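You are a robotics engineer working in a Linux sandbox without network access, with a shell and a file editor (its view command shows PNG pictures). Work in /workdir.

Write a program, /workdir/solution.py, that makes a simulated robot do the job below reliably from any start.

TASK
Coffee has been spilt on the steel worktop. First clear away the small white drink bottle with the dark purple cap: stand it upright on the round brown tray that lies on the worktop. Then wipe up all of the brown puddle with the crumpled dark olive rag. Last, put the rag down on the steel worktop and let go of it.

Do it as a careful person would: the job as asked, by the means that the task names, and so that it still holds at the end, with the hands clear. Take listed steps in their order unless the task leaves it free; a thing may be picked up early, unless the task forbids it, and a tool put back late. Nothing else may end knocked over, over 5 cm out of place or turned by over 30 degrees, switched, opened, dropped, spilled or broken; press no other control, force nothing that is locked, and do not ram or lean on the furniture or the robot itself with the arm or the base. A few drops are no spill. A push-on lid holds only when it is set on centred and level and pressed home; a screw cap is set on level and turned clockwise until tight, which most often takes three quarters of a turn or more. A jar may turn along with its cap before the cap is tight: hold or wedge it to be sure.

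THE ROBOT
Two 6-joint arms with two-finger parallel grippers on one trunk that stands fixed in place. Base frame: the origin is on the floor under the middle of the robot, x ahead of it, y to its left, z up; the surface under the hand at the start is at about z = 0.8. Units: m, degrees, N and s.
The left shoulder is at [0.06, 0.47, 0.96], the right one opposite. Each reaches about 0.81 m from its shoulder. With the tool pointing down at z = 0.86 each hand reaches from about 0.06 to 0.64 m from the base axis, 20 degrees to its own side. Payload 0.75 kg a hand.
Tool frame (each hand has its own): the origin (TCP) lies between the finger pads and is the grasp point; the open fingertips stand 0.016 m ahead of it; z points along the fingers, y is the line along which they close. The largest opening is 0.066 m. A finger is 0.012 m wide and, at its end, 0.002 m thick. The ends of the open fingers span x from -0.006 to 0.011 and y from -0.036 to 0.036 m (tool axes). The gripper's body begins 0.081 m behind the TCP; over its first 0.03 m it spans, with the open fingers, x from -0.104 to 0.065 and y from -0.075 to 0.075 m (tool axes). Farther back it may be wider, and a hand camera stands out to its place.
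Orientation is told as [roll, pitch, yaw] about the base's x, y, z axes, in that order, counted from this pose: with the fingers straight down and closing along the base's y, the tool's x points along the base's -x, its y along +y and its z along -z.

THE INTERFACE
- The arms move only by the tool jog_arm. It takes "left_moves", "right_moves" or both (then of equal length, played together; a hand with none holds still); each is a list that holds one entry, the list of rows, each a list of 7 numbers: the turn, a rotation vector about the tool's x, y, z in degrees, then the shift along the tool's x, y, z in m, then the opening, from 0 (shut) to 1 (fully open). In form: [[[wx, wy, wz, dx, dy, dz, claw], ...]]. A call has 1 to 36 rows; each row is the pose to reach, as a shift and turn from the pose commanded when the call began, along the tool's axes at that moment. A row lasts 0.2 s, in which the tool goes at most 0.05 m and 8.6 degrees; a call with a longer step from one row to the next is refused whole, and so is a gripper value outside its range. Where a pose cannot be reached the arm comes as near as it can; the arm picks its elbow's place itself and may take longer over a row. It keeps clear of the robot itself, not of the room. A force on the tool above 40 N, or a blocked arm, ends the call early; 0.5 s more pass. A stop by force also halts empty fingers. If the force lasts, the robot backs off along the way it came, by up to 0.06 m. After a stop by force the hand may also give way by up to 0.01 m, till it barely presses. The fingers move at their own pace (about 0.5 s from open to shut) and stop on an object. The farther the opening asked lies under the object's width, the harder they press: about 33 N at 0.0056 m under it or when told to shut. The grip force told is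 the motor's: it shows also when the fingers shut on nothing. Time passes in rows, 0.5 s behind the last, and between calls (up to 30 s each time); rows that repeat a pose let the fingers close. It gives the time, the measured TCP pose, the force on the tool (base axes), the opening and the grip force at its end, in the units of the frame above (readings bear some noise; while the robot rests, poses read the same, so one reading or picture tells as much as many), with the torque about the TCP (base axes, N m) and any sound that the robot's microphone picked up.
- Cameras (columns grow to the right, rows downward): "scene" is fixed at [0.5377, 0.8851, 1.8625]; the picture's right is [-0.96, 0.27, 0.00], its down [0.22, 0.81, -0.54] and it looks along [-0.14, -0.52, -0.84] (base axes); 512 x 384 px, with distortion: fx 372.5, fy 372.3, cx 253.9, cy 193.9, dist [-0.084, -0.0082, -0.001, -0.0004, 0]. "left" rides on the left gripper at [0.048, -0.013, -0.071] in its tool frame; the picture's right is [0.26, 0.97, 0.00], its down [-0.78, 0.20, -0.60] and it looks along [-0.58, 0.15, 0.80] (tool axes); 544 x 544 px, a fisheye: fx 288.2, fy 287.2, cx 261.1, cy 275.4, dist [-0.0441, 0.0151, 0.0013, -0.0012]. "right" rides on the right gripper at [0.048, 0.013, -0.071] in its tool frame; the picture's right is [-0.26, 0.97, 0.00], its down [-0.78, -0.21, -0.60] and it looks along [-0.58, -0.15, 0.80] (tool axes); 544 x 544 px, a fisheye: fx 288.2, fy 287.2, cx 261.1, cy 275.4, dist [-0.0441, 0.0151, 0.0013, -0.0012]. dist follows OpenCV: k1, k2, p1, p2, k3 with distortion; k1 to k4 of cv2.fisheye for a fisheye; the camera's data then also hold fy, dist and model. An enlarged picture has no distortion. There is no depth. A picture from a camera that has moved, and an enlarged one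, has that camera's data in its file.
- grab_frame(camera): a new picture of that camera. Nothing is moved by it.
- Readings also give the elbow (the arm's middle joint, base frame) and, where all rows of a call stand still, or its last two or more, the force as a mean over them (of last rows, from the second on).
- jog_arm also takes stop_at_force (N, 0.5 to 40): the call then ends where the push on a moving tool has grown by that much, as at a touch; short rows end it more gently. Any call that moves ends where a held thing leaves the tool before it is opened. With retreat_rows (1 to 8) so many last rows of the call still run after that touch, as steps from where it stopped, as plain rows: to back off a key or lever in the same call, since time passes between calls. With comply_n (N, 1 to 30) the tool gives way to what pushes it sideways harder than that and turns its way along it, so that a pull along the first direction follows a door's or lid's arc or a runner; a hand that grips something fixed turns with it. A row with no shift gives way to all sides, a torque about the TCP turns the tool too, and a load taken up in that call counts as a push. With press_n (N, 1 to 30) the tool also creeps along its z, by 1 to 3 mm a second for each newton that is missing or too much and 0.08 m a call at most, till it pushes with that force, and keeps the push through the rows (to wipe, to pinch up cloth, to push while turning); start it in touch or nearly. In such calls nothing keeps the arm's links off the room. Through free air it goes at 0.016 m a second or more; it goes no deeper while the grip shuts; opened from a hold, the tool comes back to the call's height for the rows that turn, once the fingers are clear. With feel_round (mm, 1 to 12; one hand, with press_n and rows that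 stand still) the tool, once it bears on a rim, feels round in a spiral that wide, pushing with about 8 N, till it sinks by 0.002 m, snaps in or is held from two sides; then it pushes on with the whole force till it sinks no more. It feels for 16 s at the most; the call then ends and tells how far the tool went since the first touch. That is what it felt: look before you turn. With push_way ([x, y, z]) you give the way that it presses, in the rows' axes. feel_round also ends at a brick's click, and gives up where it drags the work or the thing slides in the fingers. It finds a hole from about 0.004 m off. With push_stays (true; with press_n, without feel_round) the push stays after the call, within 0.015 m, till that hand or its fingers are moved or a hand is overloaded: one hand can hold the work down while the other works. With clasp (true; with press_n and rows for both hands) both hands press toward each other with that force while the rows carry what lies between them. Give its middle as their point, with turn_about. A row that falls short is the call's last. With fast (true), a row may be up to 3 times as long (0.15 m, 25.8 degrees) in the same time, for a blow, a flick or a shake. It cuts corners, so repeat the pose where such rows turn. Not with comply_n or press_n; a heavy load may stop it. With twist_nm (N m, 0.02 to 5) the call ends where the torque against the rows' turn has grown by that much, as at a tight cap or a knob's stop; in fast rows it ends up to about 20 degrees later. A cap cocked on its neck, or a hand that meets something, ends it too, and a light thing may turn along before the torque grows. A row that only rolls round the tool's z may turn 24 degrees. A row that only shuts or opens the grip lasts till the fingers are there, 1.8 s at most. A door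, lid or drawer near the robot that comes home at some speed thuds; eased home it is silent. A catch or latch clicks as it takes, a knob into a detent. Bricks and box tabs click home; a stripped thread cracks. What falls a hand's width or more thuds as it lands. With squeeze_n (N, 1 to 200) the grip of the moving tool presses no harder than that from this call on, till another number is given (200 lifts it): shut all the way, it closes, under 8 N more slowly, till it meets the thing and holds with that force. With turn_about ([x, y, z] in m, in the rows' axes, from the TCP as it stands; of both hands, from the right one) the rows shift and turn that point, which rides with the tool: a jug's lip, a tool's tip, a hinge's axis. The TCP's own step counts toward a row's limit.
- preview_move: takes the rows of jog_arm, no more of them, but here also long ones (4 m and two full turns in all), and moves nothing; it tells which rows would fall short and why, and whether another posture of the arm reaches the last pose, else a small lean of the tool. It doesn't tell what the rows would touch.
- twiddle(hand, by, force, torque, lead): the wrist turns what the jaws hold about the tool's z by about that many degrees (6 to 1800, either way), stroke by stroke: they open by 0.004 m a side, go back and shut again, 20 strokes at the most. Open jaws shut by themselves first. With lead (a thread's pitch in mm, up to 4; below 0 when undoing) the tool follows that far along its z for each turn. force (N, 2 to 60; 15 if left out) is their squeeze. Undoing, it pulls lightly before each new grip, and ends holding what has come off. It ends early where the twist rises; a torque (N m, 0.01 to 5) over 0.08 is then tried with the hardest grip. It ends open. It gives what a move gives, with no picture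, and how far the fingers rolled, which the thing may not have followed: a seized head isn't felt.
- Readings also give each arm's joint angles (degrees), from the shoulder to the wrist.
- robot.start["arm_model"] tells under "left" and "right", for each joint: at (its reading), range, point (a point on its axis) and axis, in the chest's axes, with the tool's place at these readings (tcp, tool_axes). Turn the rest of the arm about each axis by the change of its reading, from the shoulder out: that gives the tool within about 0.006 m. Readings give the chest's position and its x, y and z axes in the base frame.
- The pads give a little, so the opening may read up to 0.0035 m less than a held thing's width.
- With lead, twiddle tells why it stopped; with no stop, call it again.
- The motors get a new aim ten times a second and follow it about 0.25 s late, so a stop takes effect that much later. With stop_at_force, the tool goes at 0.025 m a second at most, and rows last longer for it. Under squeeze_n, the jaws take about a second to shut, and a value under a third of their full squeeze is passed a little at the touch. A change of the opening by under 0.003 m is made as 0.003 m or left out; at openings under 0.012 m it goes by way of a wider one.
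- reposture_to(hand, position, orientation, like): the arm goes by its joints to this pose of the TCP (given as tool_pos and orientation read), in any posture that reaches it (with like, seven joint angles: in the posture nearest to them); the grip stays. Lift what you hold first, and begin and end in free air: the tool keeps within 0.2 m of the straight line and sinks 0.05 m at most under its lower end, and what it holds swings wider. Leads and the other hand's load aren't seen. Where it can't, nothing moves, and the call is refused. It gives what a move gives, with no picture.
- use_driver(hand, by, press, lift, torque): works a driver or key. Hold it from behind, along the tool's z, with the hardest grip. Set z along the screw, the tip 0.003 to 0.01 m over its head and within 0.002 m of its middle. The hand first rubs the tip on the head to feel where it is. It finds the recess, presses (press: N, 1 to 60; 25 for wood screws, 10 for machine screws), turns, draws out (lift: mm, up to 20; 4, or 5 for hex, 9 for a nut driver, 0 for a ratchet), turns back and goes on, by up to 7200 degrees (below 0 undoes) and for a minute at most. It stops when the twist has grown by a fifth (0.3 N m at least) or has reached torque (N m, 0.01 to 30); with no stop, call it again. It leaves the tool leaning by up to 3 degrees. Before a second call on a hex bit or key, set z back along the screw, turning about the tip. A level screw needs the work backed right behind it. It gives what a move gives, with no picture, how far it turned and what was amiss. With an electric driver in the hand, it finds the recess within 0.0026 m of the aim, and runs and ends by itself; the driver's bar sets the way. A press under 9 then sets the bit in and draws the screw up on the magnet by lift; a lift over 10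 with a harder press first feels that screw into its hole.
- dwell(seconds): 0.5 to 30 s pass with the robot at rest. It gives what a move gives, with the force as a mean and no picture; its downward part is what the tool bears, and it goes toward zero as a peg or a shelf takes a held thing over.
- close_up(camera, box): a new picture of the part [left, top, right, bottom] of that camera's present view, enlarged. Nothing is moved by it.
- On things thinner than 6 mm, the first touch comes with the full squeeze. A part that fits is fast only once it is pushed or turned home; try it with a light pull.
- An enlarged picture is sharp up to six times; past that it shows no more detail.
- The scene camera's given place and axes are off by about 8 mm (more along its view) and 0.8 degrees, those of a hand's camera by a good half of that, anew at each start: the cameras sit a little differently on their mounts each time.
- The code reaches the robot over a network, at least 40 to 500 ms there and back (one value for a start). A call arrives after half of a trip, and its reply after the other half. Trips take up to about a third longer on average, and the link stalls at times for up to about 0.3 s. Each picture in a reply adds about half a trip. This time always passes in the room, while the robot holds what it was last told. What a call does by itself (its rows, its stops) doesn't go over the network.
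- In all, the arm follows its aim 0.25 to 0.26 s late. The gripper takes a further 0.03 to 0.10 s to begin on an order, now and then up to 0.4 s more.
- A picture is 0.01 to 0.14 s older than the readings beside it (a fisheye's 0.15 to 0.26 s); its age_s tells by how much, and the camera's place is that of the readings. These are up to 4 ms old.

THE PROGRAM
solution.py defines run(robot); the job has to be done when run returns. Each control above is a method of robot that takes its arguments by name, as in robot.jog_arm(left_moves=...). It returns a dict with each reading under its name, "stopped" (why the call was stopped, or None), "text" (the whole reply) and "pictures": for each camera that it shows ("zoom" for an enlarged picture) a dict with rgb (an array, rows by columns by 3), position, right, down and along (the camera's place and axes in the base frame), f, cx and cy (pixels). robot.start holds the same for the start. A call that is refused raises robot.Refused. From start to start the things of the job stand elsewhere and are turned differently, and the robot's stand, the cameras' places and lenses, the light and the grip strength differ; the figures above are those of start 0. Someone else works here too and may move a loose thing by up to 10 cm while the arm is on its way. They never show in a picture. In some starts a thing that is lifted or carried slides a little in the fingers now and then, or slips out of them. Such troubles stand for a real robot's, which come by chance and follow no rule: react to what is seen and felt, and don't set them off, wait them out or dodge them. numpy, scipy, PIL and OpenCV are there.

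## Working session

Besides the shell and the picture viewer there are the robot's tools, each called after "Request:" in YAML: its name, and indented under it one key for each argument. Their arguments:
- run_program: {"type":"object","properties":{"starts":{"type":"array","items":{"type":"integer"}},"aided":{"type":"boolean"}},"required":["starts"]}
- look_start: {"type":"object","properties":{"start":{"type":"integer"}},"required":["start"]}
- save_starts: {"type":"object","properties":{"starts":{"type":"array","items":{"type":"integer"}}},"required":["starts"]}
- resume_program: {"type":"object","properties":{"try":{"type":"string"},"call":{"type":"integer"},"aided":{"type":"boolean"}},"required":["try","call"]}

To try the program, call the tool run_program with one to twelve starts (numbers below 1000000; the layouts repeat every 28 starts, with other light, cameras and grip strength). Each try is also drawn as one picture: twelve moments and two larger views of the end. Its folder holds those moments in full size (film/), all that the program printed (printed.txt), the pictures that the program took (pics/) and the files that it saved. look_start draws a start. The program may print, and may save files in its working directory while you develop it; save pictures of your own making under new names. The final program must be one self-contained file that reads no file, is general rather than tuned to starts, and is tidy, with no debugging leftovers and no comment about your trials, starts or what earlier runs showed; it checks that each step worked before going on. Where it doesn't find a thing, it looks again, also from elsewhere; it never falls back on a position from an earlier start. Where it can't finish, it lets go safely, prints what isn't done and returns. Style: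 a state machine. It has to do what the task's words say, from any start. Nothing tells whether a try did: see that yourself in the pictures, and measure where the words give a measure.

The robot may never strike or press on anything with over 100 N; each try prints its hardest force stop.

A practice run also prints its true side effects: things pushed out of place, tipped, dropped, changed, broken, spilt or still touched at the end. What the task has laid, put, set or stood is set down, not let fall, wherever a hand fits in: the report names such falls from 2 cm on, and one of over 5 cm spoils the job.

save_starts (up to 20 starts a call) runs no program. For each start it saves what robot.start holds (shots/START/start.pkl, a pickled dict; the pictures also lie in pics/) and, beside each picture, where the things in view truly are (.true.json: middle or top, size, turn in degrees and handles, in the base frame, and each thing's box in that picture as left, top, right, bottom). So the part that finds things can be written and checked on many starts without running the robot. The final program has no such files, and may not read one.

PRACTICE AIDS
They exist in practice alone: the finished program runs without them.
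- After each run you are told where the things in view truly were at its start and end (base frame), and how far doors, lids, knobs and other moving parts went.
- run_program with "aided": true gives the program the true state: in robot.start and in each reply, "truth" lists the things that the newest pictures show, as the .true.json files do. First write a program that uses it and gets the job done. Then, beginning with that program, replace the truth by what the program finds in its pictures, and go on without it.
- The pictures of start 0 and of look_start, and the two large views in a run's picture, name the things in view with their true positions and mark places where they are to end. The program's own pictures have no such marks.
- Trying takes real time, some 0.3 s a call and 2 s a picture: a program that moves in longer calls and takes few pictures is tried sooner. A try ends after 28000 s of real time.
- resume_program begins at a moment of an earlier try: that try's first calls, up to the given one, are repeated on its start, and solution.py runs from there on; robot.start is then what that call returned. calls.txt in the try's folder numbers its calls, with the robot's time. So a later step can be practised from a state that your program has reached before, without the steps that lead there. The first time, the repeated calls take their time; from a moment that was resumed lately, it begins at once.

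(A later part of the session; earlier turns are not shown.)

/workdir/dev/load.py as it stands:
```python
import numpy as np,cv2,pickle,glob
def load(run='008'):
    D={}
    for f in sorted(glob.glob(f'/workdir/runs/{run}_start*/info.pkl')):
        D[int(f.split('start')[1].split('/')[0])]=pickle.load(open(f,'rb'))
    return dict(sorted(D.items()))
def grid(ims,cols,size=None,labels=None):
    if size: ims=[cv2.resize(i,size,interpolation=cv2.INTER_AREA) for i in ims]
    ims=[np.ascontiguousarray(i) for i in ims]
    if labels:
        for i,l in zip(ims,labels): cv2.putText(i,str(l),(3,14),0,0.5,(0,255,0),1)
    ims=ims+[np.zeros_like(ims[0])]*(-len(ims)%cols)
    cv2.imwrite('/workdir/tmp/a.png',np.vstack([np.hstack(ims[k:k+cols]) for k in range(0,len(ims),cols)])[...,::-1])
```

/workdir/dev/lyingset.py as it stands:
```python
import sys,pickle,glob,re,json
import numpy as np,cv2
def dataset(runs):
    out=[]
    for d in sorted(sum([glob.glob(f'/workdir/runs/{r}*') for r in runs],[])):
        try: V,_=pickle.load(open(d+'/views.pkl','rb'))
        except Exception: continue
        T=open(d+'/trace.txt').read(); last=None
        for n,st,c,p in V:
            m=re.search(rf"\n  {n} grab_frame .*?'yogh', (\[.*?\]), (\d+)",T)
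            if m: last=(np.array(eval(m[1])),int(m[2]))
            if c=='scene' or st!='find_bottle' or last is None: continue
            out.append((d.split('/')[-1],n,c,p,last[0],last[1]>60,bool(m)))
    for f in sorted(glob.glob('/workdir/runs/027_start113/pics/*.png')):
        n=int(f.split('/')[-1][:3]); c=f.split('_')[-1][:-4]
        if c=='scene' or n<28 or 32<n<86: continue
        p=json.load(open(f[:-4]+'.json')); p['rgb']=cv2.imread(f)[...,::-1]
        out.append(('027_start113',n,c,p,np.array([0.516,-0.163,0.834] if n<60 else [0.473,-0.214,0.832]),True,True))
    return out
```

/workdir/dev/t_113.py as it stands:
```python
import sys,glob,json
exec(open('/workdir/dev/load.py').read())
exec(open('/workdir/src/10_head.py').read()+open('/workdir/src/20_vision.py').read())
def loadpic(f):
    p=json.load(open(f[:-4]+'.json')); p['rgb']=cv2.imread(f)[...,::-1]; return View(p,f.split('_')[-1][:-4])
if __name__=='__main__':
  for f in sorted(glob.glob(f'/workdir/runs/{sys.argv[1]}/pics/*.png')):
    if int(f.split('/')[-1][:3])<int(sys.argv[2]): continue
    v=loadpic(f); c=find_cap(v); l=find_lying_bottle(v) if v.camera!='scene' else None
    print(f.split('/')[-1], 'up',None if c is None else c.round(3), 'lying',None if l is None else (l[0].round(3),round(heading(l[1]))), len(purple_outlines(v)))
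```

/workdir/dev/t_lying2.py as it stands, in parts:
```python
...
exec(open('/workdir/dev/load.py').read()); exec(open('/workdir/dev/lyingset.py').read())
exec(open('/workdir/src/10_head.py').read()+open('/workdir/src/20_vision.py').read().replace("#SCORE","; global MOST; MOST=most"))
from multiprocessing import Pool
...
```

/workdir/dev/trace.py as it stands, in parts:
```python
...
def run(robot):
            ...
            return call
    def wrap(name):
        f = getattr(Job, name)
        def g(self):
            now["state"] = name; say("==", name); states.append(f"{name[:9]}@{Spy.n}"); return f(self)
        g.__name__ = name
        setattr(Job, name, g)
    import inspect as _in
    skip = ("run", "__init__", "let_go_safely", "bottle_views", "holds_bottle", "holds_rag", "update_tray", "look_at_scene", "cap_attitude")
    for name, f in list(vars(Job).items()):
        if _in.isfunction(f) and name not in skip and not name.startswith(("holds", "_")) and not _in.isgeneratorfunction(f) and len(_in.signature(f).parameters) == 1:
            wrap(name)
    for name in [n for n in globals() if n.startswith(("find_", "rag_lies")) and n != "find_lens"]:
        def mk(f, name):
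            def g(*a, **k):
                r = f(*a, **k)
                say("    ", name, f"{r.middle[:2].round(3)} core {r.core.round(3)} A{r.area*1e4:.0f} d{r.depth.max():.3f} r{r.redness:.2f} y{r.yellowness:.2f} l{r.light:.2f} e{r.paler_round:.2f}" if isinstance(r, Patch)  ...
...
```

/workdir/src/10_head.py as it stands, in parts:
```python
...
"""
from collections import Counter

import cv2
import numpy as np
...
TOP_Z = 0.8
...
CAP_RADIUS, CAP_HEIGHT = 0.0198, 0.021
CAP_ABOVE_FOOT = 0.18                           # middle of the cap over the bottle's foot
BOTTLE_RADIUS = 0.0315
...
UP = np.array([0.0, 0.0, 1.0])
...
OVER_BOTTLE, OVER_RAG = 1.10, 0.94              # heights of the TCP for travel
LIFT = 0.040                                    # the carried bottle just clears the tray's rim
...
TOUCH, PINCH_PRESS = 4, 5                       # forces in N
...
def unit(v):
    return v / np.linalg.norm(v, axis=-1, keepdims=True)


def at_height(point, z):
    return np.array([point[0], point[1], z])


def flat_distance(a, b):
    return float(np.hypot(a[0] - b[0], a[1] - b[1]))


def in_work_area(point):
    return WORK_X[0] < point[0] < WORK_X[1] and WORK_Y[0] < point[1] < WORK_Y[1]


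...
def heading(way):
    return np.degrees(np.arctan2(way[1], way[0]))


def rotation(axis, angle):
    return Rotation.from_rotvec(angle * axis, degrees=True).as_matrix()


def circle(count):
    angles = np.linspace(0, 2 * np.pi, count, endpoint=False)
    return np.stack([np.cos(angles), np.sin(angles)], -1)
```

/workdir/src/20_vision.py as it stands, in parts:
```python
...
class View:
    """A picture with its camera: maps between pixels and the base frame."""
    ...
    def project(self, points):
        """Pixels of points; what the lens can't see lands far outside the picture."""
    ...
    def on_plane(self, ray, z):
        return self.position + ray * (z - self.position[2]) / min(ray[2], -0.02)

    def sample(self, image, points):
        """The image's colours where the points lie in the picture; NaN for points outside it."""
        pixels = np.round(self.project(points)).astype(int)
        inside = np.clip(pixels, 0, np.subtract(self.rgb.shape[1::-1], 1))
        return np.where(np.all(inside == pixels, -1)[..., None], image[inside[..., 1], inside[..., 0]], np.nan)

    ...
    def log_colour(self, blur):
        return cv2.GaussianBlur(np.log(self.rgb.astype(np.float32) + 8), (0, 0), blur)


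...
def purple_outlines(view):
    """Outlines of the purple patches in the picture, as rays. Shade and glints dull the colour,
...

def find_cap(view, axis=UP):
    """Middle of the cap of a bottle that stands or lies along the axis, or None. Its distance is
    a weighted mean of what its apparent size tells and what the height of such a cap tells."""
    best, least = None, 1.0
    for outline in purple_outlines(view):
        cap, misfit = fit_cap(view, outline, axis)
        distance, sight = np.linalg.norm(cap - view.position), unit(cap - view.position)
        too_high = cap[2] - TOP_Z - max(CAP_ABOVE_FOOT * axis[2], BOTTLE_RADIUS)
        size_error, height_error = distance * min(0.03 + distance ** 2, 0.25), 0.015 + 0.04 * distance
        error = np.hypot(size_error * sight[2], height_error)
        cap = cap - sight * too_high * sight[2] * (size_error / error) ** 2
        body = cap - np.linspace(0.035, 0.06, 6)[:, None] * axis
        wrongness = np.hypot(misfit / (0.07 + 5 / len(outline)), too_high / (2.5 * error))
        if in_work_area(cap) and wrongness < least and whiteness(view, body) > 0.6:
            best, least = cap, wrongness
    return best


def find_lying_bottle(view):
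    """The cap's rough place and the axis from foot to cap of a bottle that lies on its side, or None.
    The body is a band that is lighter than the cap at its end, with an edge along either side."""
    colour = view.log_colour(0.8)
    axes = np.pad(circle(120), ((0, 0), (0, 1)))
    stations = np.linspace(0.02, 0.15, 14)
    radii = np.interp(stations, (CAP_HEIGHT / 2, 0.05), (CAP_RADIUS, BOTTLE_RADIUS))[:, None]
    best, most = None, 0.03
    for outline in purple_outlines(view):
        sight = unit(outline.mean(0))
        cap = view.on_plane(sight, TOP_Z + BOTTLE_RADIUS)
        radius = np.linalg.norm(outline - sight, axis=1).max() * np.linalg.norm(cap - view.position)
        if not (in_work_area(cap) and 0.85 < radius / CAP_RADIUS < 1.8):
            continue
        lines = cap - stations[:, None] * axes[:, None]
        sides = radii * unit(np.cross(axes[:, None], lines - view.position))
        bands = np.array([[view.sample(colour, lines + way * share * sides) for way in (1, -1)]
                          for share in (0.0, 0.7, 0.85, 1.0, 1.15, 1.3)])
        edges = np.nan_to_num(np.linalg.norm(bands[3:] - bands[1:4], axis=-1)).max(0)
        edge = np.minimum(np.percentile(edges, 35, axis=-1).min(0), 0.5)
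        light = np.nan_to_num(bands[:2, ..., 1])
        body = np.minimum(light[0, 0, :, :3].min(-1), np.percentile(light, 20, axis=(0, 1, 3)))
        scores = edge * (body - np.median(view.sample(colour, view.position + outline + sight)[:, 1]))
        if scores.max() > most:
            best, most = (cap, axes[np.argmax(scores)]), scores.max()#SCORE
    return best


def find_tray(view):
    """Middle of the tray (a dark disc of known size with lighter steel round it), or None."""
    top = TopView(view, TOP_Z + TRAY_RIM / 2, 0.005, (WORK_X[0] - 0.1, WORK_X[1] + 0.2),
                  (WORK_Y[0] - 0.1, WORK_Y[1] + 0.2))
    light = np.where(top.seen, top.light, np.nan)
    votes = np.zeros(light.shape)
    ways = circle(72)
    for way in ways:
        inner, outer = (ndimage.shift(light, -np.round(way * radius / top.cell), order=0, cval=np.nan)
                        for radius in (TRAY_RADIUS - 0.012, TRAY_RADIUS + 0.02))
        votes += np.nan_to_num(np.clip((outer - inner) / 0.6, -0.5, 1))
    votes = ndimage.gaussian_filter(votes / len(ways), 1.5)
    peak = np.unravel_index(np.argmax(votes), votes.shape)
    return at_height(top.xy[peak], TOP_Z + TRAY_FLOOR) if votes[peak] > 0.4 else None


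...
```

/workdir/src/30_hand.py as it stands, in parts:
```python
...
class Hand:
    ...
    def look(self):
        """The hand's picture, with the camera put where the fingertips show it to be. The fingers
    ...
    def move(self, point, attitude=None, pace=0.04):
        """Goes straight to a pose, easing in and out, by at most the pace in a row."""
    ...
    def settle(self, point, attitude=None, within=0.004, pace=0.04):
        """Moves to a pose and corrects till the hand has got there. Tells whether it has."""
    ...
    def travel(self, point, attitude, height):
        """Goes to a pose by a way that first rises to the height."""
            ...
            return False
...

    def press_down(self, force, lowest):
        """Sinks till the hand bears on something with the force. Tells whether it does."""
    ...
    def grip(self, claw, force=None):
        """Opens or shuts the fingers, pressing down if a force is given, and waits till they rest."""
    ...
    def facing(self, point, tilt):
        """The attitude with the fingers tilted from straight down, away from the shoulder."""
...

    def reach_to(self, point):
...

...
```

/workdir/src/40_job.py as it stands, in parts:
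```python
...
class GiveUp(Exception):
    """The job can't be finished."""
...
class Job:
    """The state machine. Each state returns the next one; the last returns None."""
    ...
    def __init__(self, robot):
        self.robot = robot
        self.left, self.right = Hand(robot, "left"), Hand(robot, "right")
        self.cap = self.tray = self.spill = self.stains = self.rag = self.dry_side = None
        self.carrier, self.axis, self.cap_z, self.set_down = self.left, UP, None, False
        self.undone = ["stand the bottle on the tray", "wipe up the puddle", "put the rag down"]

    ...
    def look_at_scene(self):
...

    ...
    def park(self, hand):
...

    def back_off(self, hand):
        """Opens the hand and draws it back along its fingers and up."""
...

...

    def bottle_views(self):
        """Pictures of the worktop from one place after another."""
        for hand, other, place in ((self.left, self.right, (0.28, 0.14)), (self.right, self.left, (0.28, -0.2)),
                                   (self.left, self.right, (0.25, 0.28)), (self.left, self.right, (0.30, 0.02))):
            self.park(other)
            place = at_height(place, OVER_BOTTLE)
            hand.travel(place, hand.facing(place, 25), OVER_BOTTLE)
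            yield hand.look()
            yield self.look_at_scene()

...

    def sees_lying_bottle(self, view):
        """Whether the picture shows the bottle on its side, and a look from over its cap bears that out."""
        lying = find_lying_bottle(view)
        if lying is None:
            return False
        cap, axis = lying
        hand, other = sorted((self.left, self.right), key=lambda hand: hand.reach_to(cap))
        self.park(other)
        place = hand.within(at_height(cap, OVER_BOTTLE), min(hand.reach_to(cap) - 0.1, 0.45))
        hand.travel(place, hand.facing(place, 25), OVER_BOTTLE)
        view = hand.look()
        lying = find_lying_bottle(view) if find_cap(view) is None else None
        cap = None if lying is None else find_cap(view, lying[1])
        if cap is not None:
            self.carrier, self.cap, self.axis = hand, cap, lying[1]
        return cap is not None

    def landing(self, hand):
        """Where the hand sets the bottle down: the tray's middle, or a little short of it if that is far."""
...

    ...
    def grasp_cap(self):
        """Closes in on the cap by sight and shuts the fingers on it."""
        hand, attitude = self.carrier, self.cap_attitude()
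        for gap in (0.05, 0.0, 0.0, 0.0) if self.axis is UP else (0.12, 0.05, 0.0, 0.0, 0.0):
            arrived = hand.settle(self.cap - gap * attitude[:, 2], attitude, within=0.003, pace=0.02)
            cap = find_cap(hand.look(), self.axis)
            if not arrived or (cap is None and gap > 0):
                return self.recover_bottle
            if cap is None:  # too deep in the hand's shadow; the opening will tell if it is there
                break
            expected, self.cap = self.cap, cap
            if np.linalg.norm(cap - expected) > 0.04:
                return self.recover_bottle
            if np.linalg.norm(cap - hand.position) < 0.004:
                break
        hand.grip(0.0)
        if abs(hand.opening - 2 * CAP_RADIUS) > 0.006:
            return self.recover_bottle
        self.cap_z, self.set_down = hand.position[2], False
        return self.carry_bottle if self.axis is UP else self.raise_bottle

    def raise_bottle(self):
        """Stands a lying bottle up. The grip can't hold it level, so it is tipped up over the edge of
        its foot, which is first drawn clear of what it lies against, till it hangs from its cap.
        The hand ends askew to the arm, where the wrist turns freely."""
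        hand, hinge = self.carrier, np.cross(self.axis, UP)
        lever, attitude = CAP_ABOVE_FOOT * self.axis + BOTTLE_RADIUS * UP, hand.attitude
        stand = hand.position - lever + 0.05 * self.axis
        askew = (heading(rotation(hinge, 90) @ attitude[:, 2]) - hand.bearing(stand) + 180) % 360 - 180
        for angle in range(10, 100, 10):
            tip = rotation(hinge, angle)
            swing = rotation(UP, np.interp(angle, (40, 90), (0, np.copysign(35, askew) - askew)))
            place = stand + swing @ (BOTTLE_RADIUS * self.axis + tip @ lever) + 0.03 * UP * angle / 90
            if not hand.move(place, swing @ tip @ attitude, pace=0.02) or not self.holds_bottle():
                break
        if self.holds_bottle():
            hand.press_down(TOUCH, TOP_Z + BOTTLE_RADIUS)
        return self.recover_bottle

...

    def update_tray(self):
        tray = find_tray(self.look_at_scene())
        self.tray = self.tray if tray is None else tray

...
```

```bash
cd /workdir; python3 - <<'E'
p='src/20_vision.py'; s=open(p).read()
a=s.index("def find_lying_bottle"); b=s.index("def find_tray")
s=s[:a]+'''def find_lying_bottle(view):
    """The cap's rough place and the axis from foot to cap of a bottle that lies on its side, or None.
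    The body is a light band that runs from the cap, with an edge along either side."""
    colour = view.log_colour(0.8)
    axes = np.pad(circle(120), ((0, 0), (0, 1)))
    stations = np.linspace(0.02, 0.15, 14)[:, None]
    radii = np.interp(stations, (CAP_HEIGHT / 2, 0.05), (CAP_RADIUS, BOTTLE_RADIUS))
    best, most = None, 0.1
    for outline in purple_outlines(view):
        sight = unit(outline.mean(0))
        cap = view.on_plane(sight, TOP_Z + BOTTLE_RADIUS)
        radius = np.linalg.norm(outline - sight, axis=1).max() * np.linalg.norm(cap - view.position)
        if not (in_work_area(cap) and 0.85 < radius / CAP_RADIUS < 1.8):
            continue
        lines = cap - stations * axes[:, None]
        sides = radii * unit(np.cross(axes[:, None], lines - view.position))
        bands = np.array([[view.sample(colour, lines + way * share * sides) for way in (1, -1)]
                          for share in (0.0, 0.7, 0.85, 1.0, 1.15, 1.3)])
        steps = np.nan_to_num(np.linalg.norm(bands[3:] - bands[1:4], axis=-1)).max(0)
        weaker_edge = np.minimum(steps, 0.6).mean(-1).min(0)
        body_light = np.percentile(np.nan_to_num(bands[:2, ..., 1]), 20, axis=(0, 1, 3))
        scores = weaker_edge * (body_light - np.log(70))
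        if scores.max() > most:
            best, most = (cap, axes[np.argmax(scores)]), scores.max()#SCORE
    return best


'''+s[b:]
open(p,'w').write(s)

p='src/40_job.py'; s=open(p).read()
a=s.index("    def bottle_views"); b=s.index("    def sees_lying_bottle")
s=s[:a]+'''    def views(self):
        """Pictures of the worktop from one place after another, and last from the fixed camera."""
        for hand, other, place in ((self.left, self.right, (0.28, 0.14)), (self.right, self.left, (0.28, -0.2)),
                                   (self.left, self.right, (0.25, 0.28)), (self.left, self.right, (0.30, 0.02))):
            self.park(other)
            place = at_height(place, OVER_BOTTLE)
            hand.travel(place, hand.facing(place, 25), OVER_BOTTLE)
            yield hand.look()
        self.park(self.left)
        yield self.look_at_scene()

    def find_bottle(self):
        for view in self.views():
            self.cap, self.axis = find_cap(view), UP
            if self.cap is not None:
                return self.locate_tray
            if self.sees_lying_bottle(view):
                return self.grasp_cap
        raise GiveUp("no bottle in sight")

    def locate_tray(self):
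        for view in chain([self.look_at_scene()], self.views()):
            self.tray = find_tray(view)
            if self.tray is not None:
                return self.choose_carrier
        raise GiveUp("no tray in sight")

'''+s[b:]
s=s.replace('''        self.cap_z, self.set_down = hand.position[2], False
        return self.carry_bottle if self.axis is UP else self.raise_bottle
''','''        self.set_down = False
        if self.axis is not UP:
            return self.raise_bottle
        self.cap_z = hand.position[2]
        self.clear_places = self.clear_places or [self.cap, self.landing(hand)]
        return self.carry_bottle
''')
s=s.replace('''        self.undone = ["stand''','''        self.clear_places = []
        self.undone = ["stand''')
s=s.replace('''        The hand ends askew to the arm, where the wrist turns freely."""''','''        The hand ends askew to the arm, where the wrist turns freely. Since the rag or the tray's rim
        may be under it, the bottle is then stood where it stood at first or on the tray."""''')
a=s.index("        if self.holds_bottle():\n            hand.press_down(TOUCH, TOP_Z + BOTTLE_RADIUS)"); b=s.index("    def update_tray")
s=s[:a]+'''        else:
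            self.cap_z = TOP_Z + CAP_ABOVE_FOOT
            self.carry(min(self.clear_places, key=lambda place: flat_distance(place, stand), default=stand))
        if self.holds_bottle():
            hand.press_down(TOUCH, TOP_Z + BOTTLE_RADIUS)
        return self.recover_bottle

    def holds_bottle(self):
        return self.carrier.opening > CAP_RADIUS

    def carry(self, goal):
        """Carries the bottle upright, just over the tray's rim, and tells whether it has got there. It goes
        in stages that begin at the full height; the first is short, since the arm sags as its joints turn about."""
        hand, height = self.carrier, self.cap_z + LIFT
        upright, bearing, stride = hand.attitude, hand.bearing(hand.position), 0.02
        for _ in range(20):
            if not self.holds_bottle():
                break
            way = at_height(goal - hand.position, 0)
            if np.linalg.norm(way) < 0.025 and hand.position[2] > self.cap_z + LIFT / 2:
                return True
            if hand.stopped:  # a straight arm can read its friction as a force: bend it, keeping off the tray
                inward = unit(at_height(hand.shoulder - hand.position, 0))
                step = 0.06 * (inward - unit(way) * (inward @ unit(way)))
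            elif hand.position[2] < height - 0.008:
                step = np.zeros(3)
            else:
                step, stride = unit(way) * min(np.linalg.norm(way), stride), 0.07
            place = at_height(hand.position + step, height)
            hand.move(place, rotation(UP, hand.bearing(place) - bearing) @ upright, pace=0.016)
        return False

    def carry_bottle(self):
        """Carries the bottle over the tray, and sees that the tray is still there."""
        hand = self.carrier
        if self.carry(self.landing(hand)):
            self.update_tray()
            if flat_distance(hand.position, self.landing(hand)) < 0.04:
                return self.set_bottle_down
        return self.carry_bottle if self.holds_bottle() else self.recover_bottle

'''+s[b:]
open(p,'w').write(s)
p='src/10_head.py'; s=open(p).read()
s=s.replace("from collections import Counter\n","from collections import Counter\nfrom itertools import chain\n"); open(p,'w').write(s)
E
python3 dev/t_lying2.py 020,021,022,023 all
cat > dev/topple.py <<'E'
# dev: the robot itself first pushes the bottle over, in a direction that goes with the start (needs aided)
_carry0, _check0, _toppled = Job.carry_bottle, Job.check_bottle, False
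def _push(self):
    global _toppled; _toppled = True
    hand = self.carrier
    a = np.radians(_rng.choice(DIRS))
    way = np.array([np.cos(a), np.sin(a), 0]); cap = find_cap(hand.look())
    cap = self.cap if cap is None else cap
    print("push", round(np.degrees(a)), "at", cap.round(2))
    hand.move(hand.position + 0.04 * UP); hand.grip(0.0)
    back = cap - 0.06 * way; att = hand.facing(back, np.interp(hand.reach_to(back), (0.45, 0.7), (0, 35)))
    hand.settle(back + 0.08 * UP, att, within=0.01); hand.settle(back + 0.008 * UP, att, within=0.006)
    hand.move(cap + 0.065 * way - 0.0 * UP, att, pace=0.02); hand.move(hand.position + 0.08 * UP)
    self.set_down = False
    return self.recover_bottle
def _carry1(self):
    global _rng
    if _toppled: return _carry0(self)
    _rng = np.random.default_rng(int(abs(self.robot.start["left_tool_pos"][0]) * 1e4) + SEED)
    if _rng.random() < ON_TRAY_SHARE: return _carry0(self)
    self.back_off(self.carrier)
    return _push(self)
def _check1(self):
    return _check0(self) if _toppled else _push(self)
_carry1.__name__, _check1.__name__ = "carry_bottle", "check_bottle"
Job.carry_bottle, Job.check_bottle = _carry1, _check1
DIRS, SEED, ON_TRAY_SHARE = [-55, -40, -20, -70, -90, -120, 0, 20], 0, 0.0
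E
cat dev/bottleonly.py; sed -i 's/"bottle_views"/"views"/' dev/trace.py
```

```text
Counter({('lying', 'ok'): 72, ('upright', 'none'): 39, ('lying', 'wrong'): 14, ('lying', 'none'): 6, ('upright', 'wrong'): 5}) [0.18 0.24 0.28 0.29 0.33 0.35 0.35 0.36 0.39 0.4  0.43 0.43 0.45 0.46
 0.46 0.47 0.47 0.47 0.48 0.49 0.5  0.5  0.51 0.51 0.52 0.52 0.53 0.54
 0.55 0.56 0.56 0.57 0.57 0.58 0.59 0.59 0.6  0.6  0.61 0.61 0.62 0.62
 0.62 0.62 0.62 0.62 0.63 0.63 0.63 0.64 0.64 0.64 0.64 0.65 0.65 0.66
 0.66 0.67 0.67 0.67 0.67 0.67 0.67 0.67 0.68 0.69 0.71 0.71 0.71 0.73
 0.73 0.74]
['020_start62 42 none 0.00', '020_start64 30 wrong 0.64', '020_start64 37 wrong 0.30', '020_start65 28 wrong 0.63', '020_start65 35 none 0.00', '020_start68 35 none 0.00', '020_start69 29 wrong 0.66', '020_start69 40 wrong 0.68', '020_start69 47 none 0.00', '022_start62 67 wrong 0.41', '022_start65 64 wrong 0.37', '022_start67 65 wrong 0.32', '022_start69 31 wrong 0.65', '022_start72 69 wrong 0.29', '023_start75 29 wrong 0.64', '023_start77 54 wrong 0.28', '027_start113 95 none 0.00', '027_start113 99 wrong 0.34', '027_start113 102 wrong 0.32', '027_start113 107 wrong 0.14', '027_start113 122 wrong 0.16', '027_start113 128 wrong 0.15', '027_start113 139 wrong 0.50', '027_start113 146 wrong 0.37', '027_start113 150 none 0.00']
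Job.find_spill = lambda self: None
```

```bash
cd /workdir; python3 dev/t_113.py 027_start113 86 | grep -v scene | cut -c1-90; cat src/*.py dev/topple.py dev/bottleonly.py dev/trace.py > solution.py; sed -i 's/^Job.find_spill = lambda self: None/def _end(self): return None\n_end.__name__="find_spill"; Job.find_spill = _end/' solution.py; python3 -m py_compile solution.py
```

```text
086_left.png up None lying (array([ 0.52 , -0.202,  0.832]), 3) 6
091_right.png up None lying (array([ 0.586, -0.174,  0.832]), 15) 11
095_left.png up None lying None 6
099_right.png up None lying (array([ 0.597, -0.166,  0.832]), 15) 9
102_right.png up None lying (array([ 0.399, -0.222,  0.832]), -117) 5
107_left.png up None lying (array([ 0.523, -0.202,  0.832]), -45) 7
111_right.png up None lying (array([ 0.589, -0.173,  0.832]), 15) 12
115_left.png up None lying (array([ 0.548, -0.21 ,  0.832]), 12) 8
119_left.png up None lying (array([ 0.526, -0.205,  0.832]), 9) 6
122_left.png up None lying (array([ 0.507, -0.172,  0.832]), -132) 10
125_left.png up None lying (array([ 0.524, -0.2  ,  0.832]), 6) 9
128_left.png up None lying (array([0.45 , 0.086, 0.832]), 111) 6
131_left.png up None lying (array([ 0.522, -0.201,  0.832]), 9) 5
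135_right.png up None lying (array([ 0.589, -0.172,  0.832]), 15) 10
139_left.png up None lying (array([ 0.631, -0.245,  0.832]), 12) 17
143_left.png up None lying (array([ 0.528, -0.203,  0.832]), 9) 9
146_right.png up None lying (array([ 0.6  , -0.166,  0.832]), 15) 11
150_left.png up None lying None 5
```

```bash
cd /workdir; python3 - <<'E'
p='src/20_vision.py'; s=open(p).read()
s=s.replace('''        scores = weaker_edge * (body_light - np.log(70))
''','''        cap_light = np.median(view.sample(colour, view.position + outline + sight)[:, 1])
        scores = weaker_edge * (body_light - max(np.log(70), cap_light))
''').replace("The body is a light band that runs from the cap, with","The body is a light band that runs from the dark cap, with").replace("best, most = None, 0.1\n","best, most = None, 0.15\n")
open(p,'w').write(s)
E
python3 dev/t_113.py 027_start113 86 | grep -v scene | cut -c1-90;  python3 dev/t_lying2.py 020,021,022,023 all
echo 'def _end(self): return None
_end.__name__ = "find_spill"; Job.find_spill = _end' > dev/bottleonly.py
cat src/*.py dev/topple.py dev/bottleonly.py dev/trace.py > solution.py; python3 -m py_compile solution.py
```

```text
086_left.png up None lying None 6
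091_right.png up None lying (array([ 0.393, -0.23 ,  0.832]), -162) 11
095_left.png up None lying None 6
099_right.png up None lying (array([ 0.396, -0.228,  0.832]), -162) 9
102_right.png up None lying (array([ 0.399, -0.222,  0.832]), -117) 5
107_left.png up None lying None 7
111_right.png up None lying (array([ 0.393, -0.23 ,  0.832]), -162) 12
115_left.png up None lying (array([ 0.37 , -0.214,  0.832]), 177) 8
119_left.png up None lying None 6
122_left.png up None lying None 10
125_left.png up None lying None 9
128_left.png up None lying None 6
131_left.png up None lying None 5
135_right.png up None lying (array([ 0.393, -0.23 ,  0.832]), -162) 10
139_left.png up None lying (array([ 0.399, -0.244,  0.832]), 171) 17
143_left.png up None lying (array([ 0.355, -0.21 ,  0.832]), 177) 9
146_right.png up None lying (array([ 0.397, -0.228,  0.832]), -162) 11
150_left.png up None lying None 5
Counter({('lying', 'ok'): 69, ('upright', 'none'): 40, ('lying', 'none'): 14, ('lying', 'wrong'): 9, ('upright', 'wrong'): 4}) [0.25 0.28 0.28 0.32 0.35 0.36 0.39 0.4  0.42 0.43 0.43 0.44 0.45 0.46
 0.47 0.47 0.47 0.47 0.47 0.47 0.5  0.51 0.51 0.51 0.51 0.52 0.52 0.53
 0.53 0.53 0.55 0.56 0.56 0.56 0.56 0.57 0.58 0.59 0.59 0.59 0.59 0.59
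 0.6  0.6  0.61 0.62 0.62 0.62 0.63 0.63 0.63 0.63 0.64 0.64 0.64 0.64
 0.64 0.65 0.65 0.67 0.67 0.67 0.67 0.67 0.67 0.67 0.68 0.68 0.71]
['020_start62 42 none 0.00', '020_start64 26 wrong 0.44', '020_start64 30 wrong 0.62', '020_start64 37 none 0.00', '020_start65 28 wrong 0.63', '020_start65 35 none 0.00', '020_start68 35 none 0.00', '020_start69 29 wrong 0.65', '020_start69 40 wrong 0.68', '020_start69 47 none 0.00', '022_start62 67 wrong 0.41', '022_start65 64 wrong 0.37', '022_start69 31 wrong 0.64', '022_start72 69 wrong 0.17', '023_start75 29 wrong 0.64', '023_start77 54 wrong 0.28', '027_start113 86 none 0.00', '027_start113 95 none 0.00', '027_start113 102 wrong 0.32', '027_start113 107 none 0.00', '027_start113 119 none 0.00', '027_start113 122 none 0.00', '027_start113 125 none 0.00', '027_start113 128 none 0.00', '027_start113 131 none 0.00', '027_start113 139 wrong 0.49', '027_start113 150 none 0.00']
```

```bash
cd /workdir; cat > dev/t_one.py <<'E'
import sys
exec(open('/workdir/dev/load.py').read()); exec(open('/workdir/dev/lyingset.py').read())
exec(open('/workdir/src/10_head.py').read()+open('/workdir/src/20_vision.py').read())
want=[a.split(':') for a in sys.argv[1:]]; ims=[];lab=[]
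for d,n,c,p,mid,lying,inview in dataset([w[0] for w in want]):
    if [d,str(n)] not in want: continue
    v=View(p,c); r=find_lying_bottle(v); im=np.ascontiguousarray(np.uint8(255*(v.rgb/255.)**0.8))
    if r is not None:
        a,b=v.project([r[0],r[0]-0.18*r[1]]).astype(int); cv2.line(im,tuple(map(int,a)),tuple(map(int,b)),(255,0,0),1)
        print(d,n,c,r[0].round(3),round(heading(r[1])),(r[0]-0.087*r[1]-mid).round(3),find_cap(v,r[1]))
    ims.append(im); lab.append(f'{d} {n}')
grid(ims,3,(450,450),lab)
E
python3 dev/t_one.py 020_start64:26 023_start75:29 027_start113:139
```

```text
020_start64 26 left [0.567 0.235 0.832] 75 [ 0.051  0.009 -0.004] [0.56691565 0.23286075 0.83101929]
023_start75 29 left [0.533 0.274 0.832] 75 [ 0.044  0.01  -0.004] [0.50185812 0.08924422 0.82150948]
027_start113 139 left [ 0.399 -0.244  0.832] 171 [ 0.012 -0.043 -0.   ] [ 0.40675436 -0.25737617  0.82354658]
```

View /workdir/tmp/a.png

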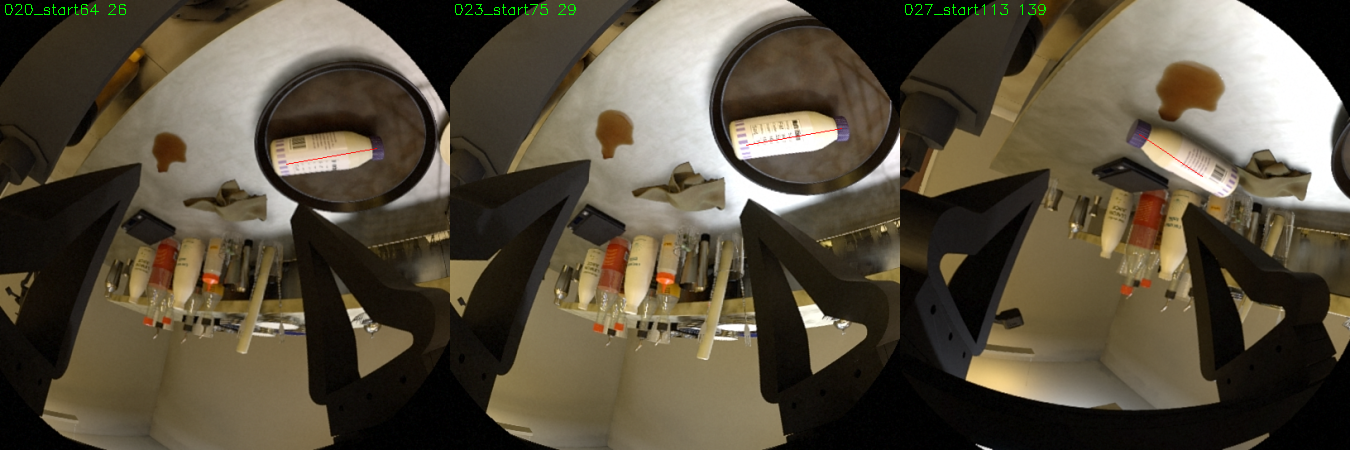

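```bash
cd /workdir; python3 - <<'E'
p='src/20_vision.py'; s=open(p).read()
s=s.replace('''def find_cap(view, axis=UP):
    """Middle of the cap of a bottle that stands or lies along the axis, or None. Its distance is
    a weighted mean of what its apparent size tells and what the height of such a cap tells."""''','''def find_cap(view, axis=UP, near=None):
    """Middle of the cap of a bottle that stands or lies along the axis, or None. Its distance is
    a weighted mean of what its apparent size tells and what the height of such a cap tells."""''')
s=s.replace('''        if in_work_area(cap) and wrongness < least and''','''        in_place = in_work_area(cap) and (near is None or flat_distance(cap, near) < CAP_ABOVE_FOOT / 2)
        if in_place and wrongness < least and''')
open(p,'w').write(s)
p='src/40_job.py'; s=open(p).read()
s=s.replace("cap = None if lying is None else find_cap(view, lying[1])","cap = None if lying is None else find_cap(view, axis=lying[1], near=lying[0])")
s=s.replace("cap = find_cap(hand.look(), self.axis)","cap = find_cap(hand.look(), self.axis, near=self.cap)")
open(p,'w').write(s)
E
cat src/*.py dev/topple.py dev/bottleonly.py dev/trace.py > solution.py; python3 -m py_compile solution.py
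```

```text
(no output)
```

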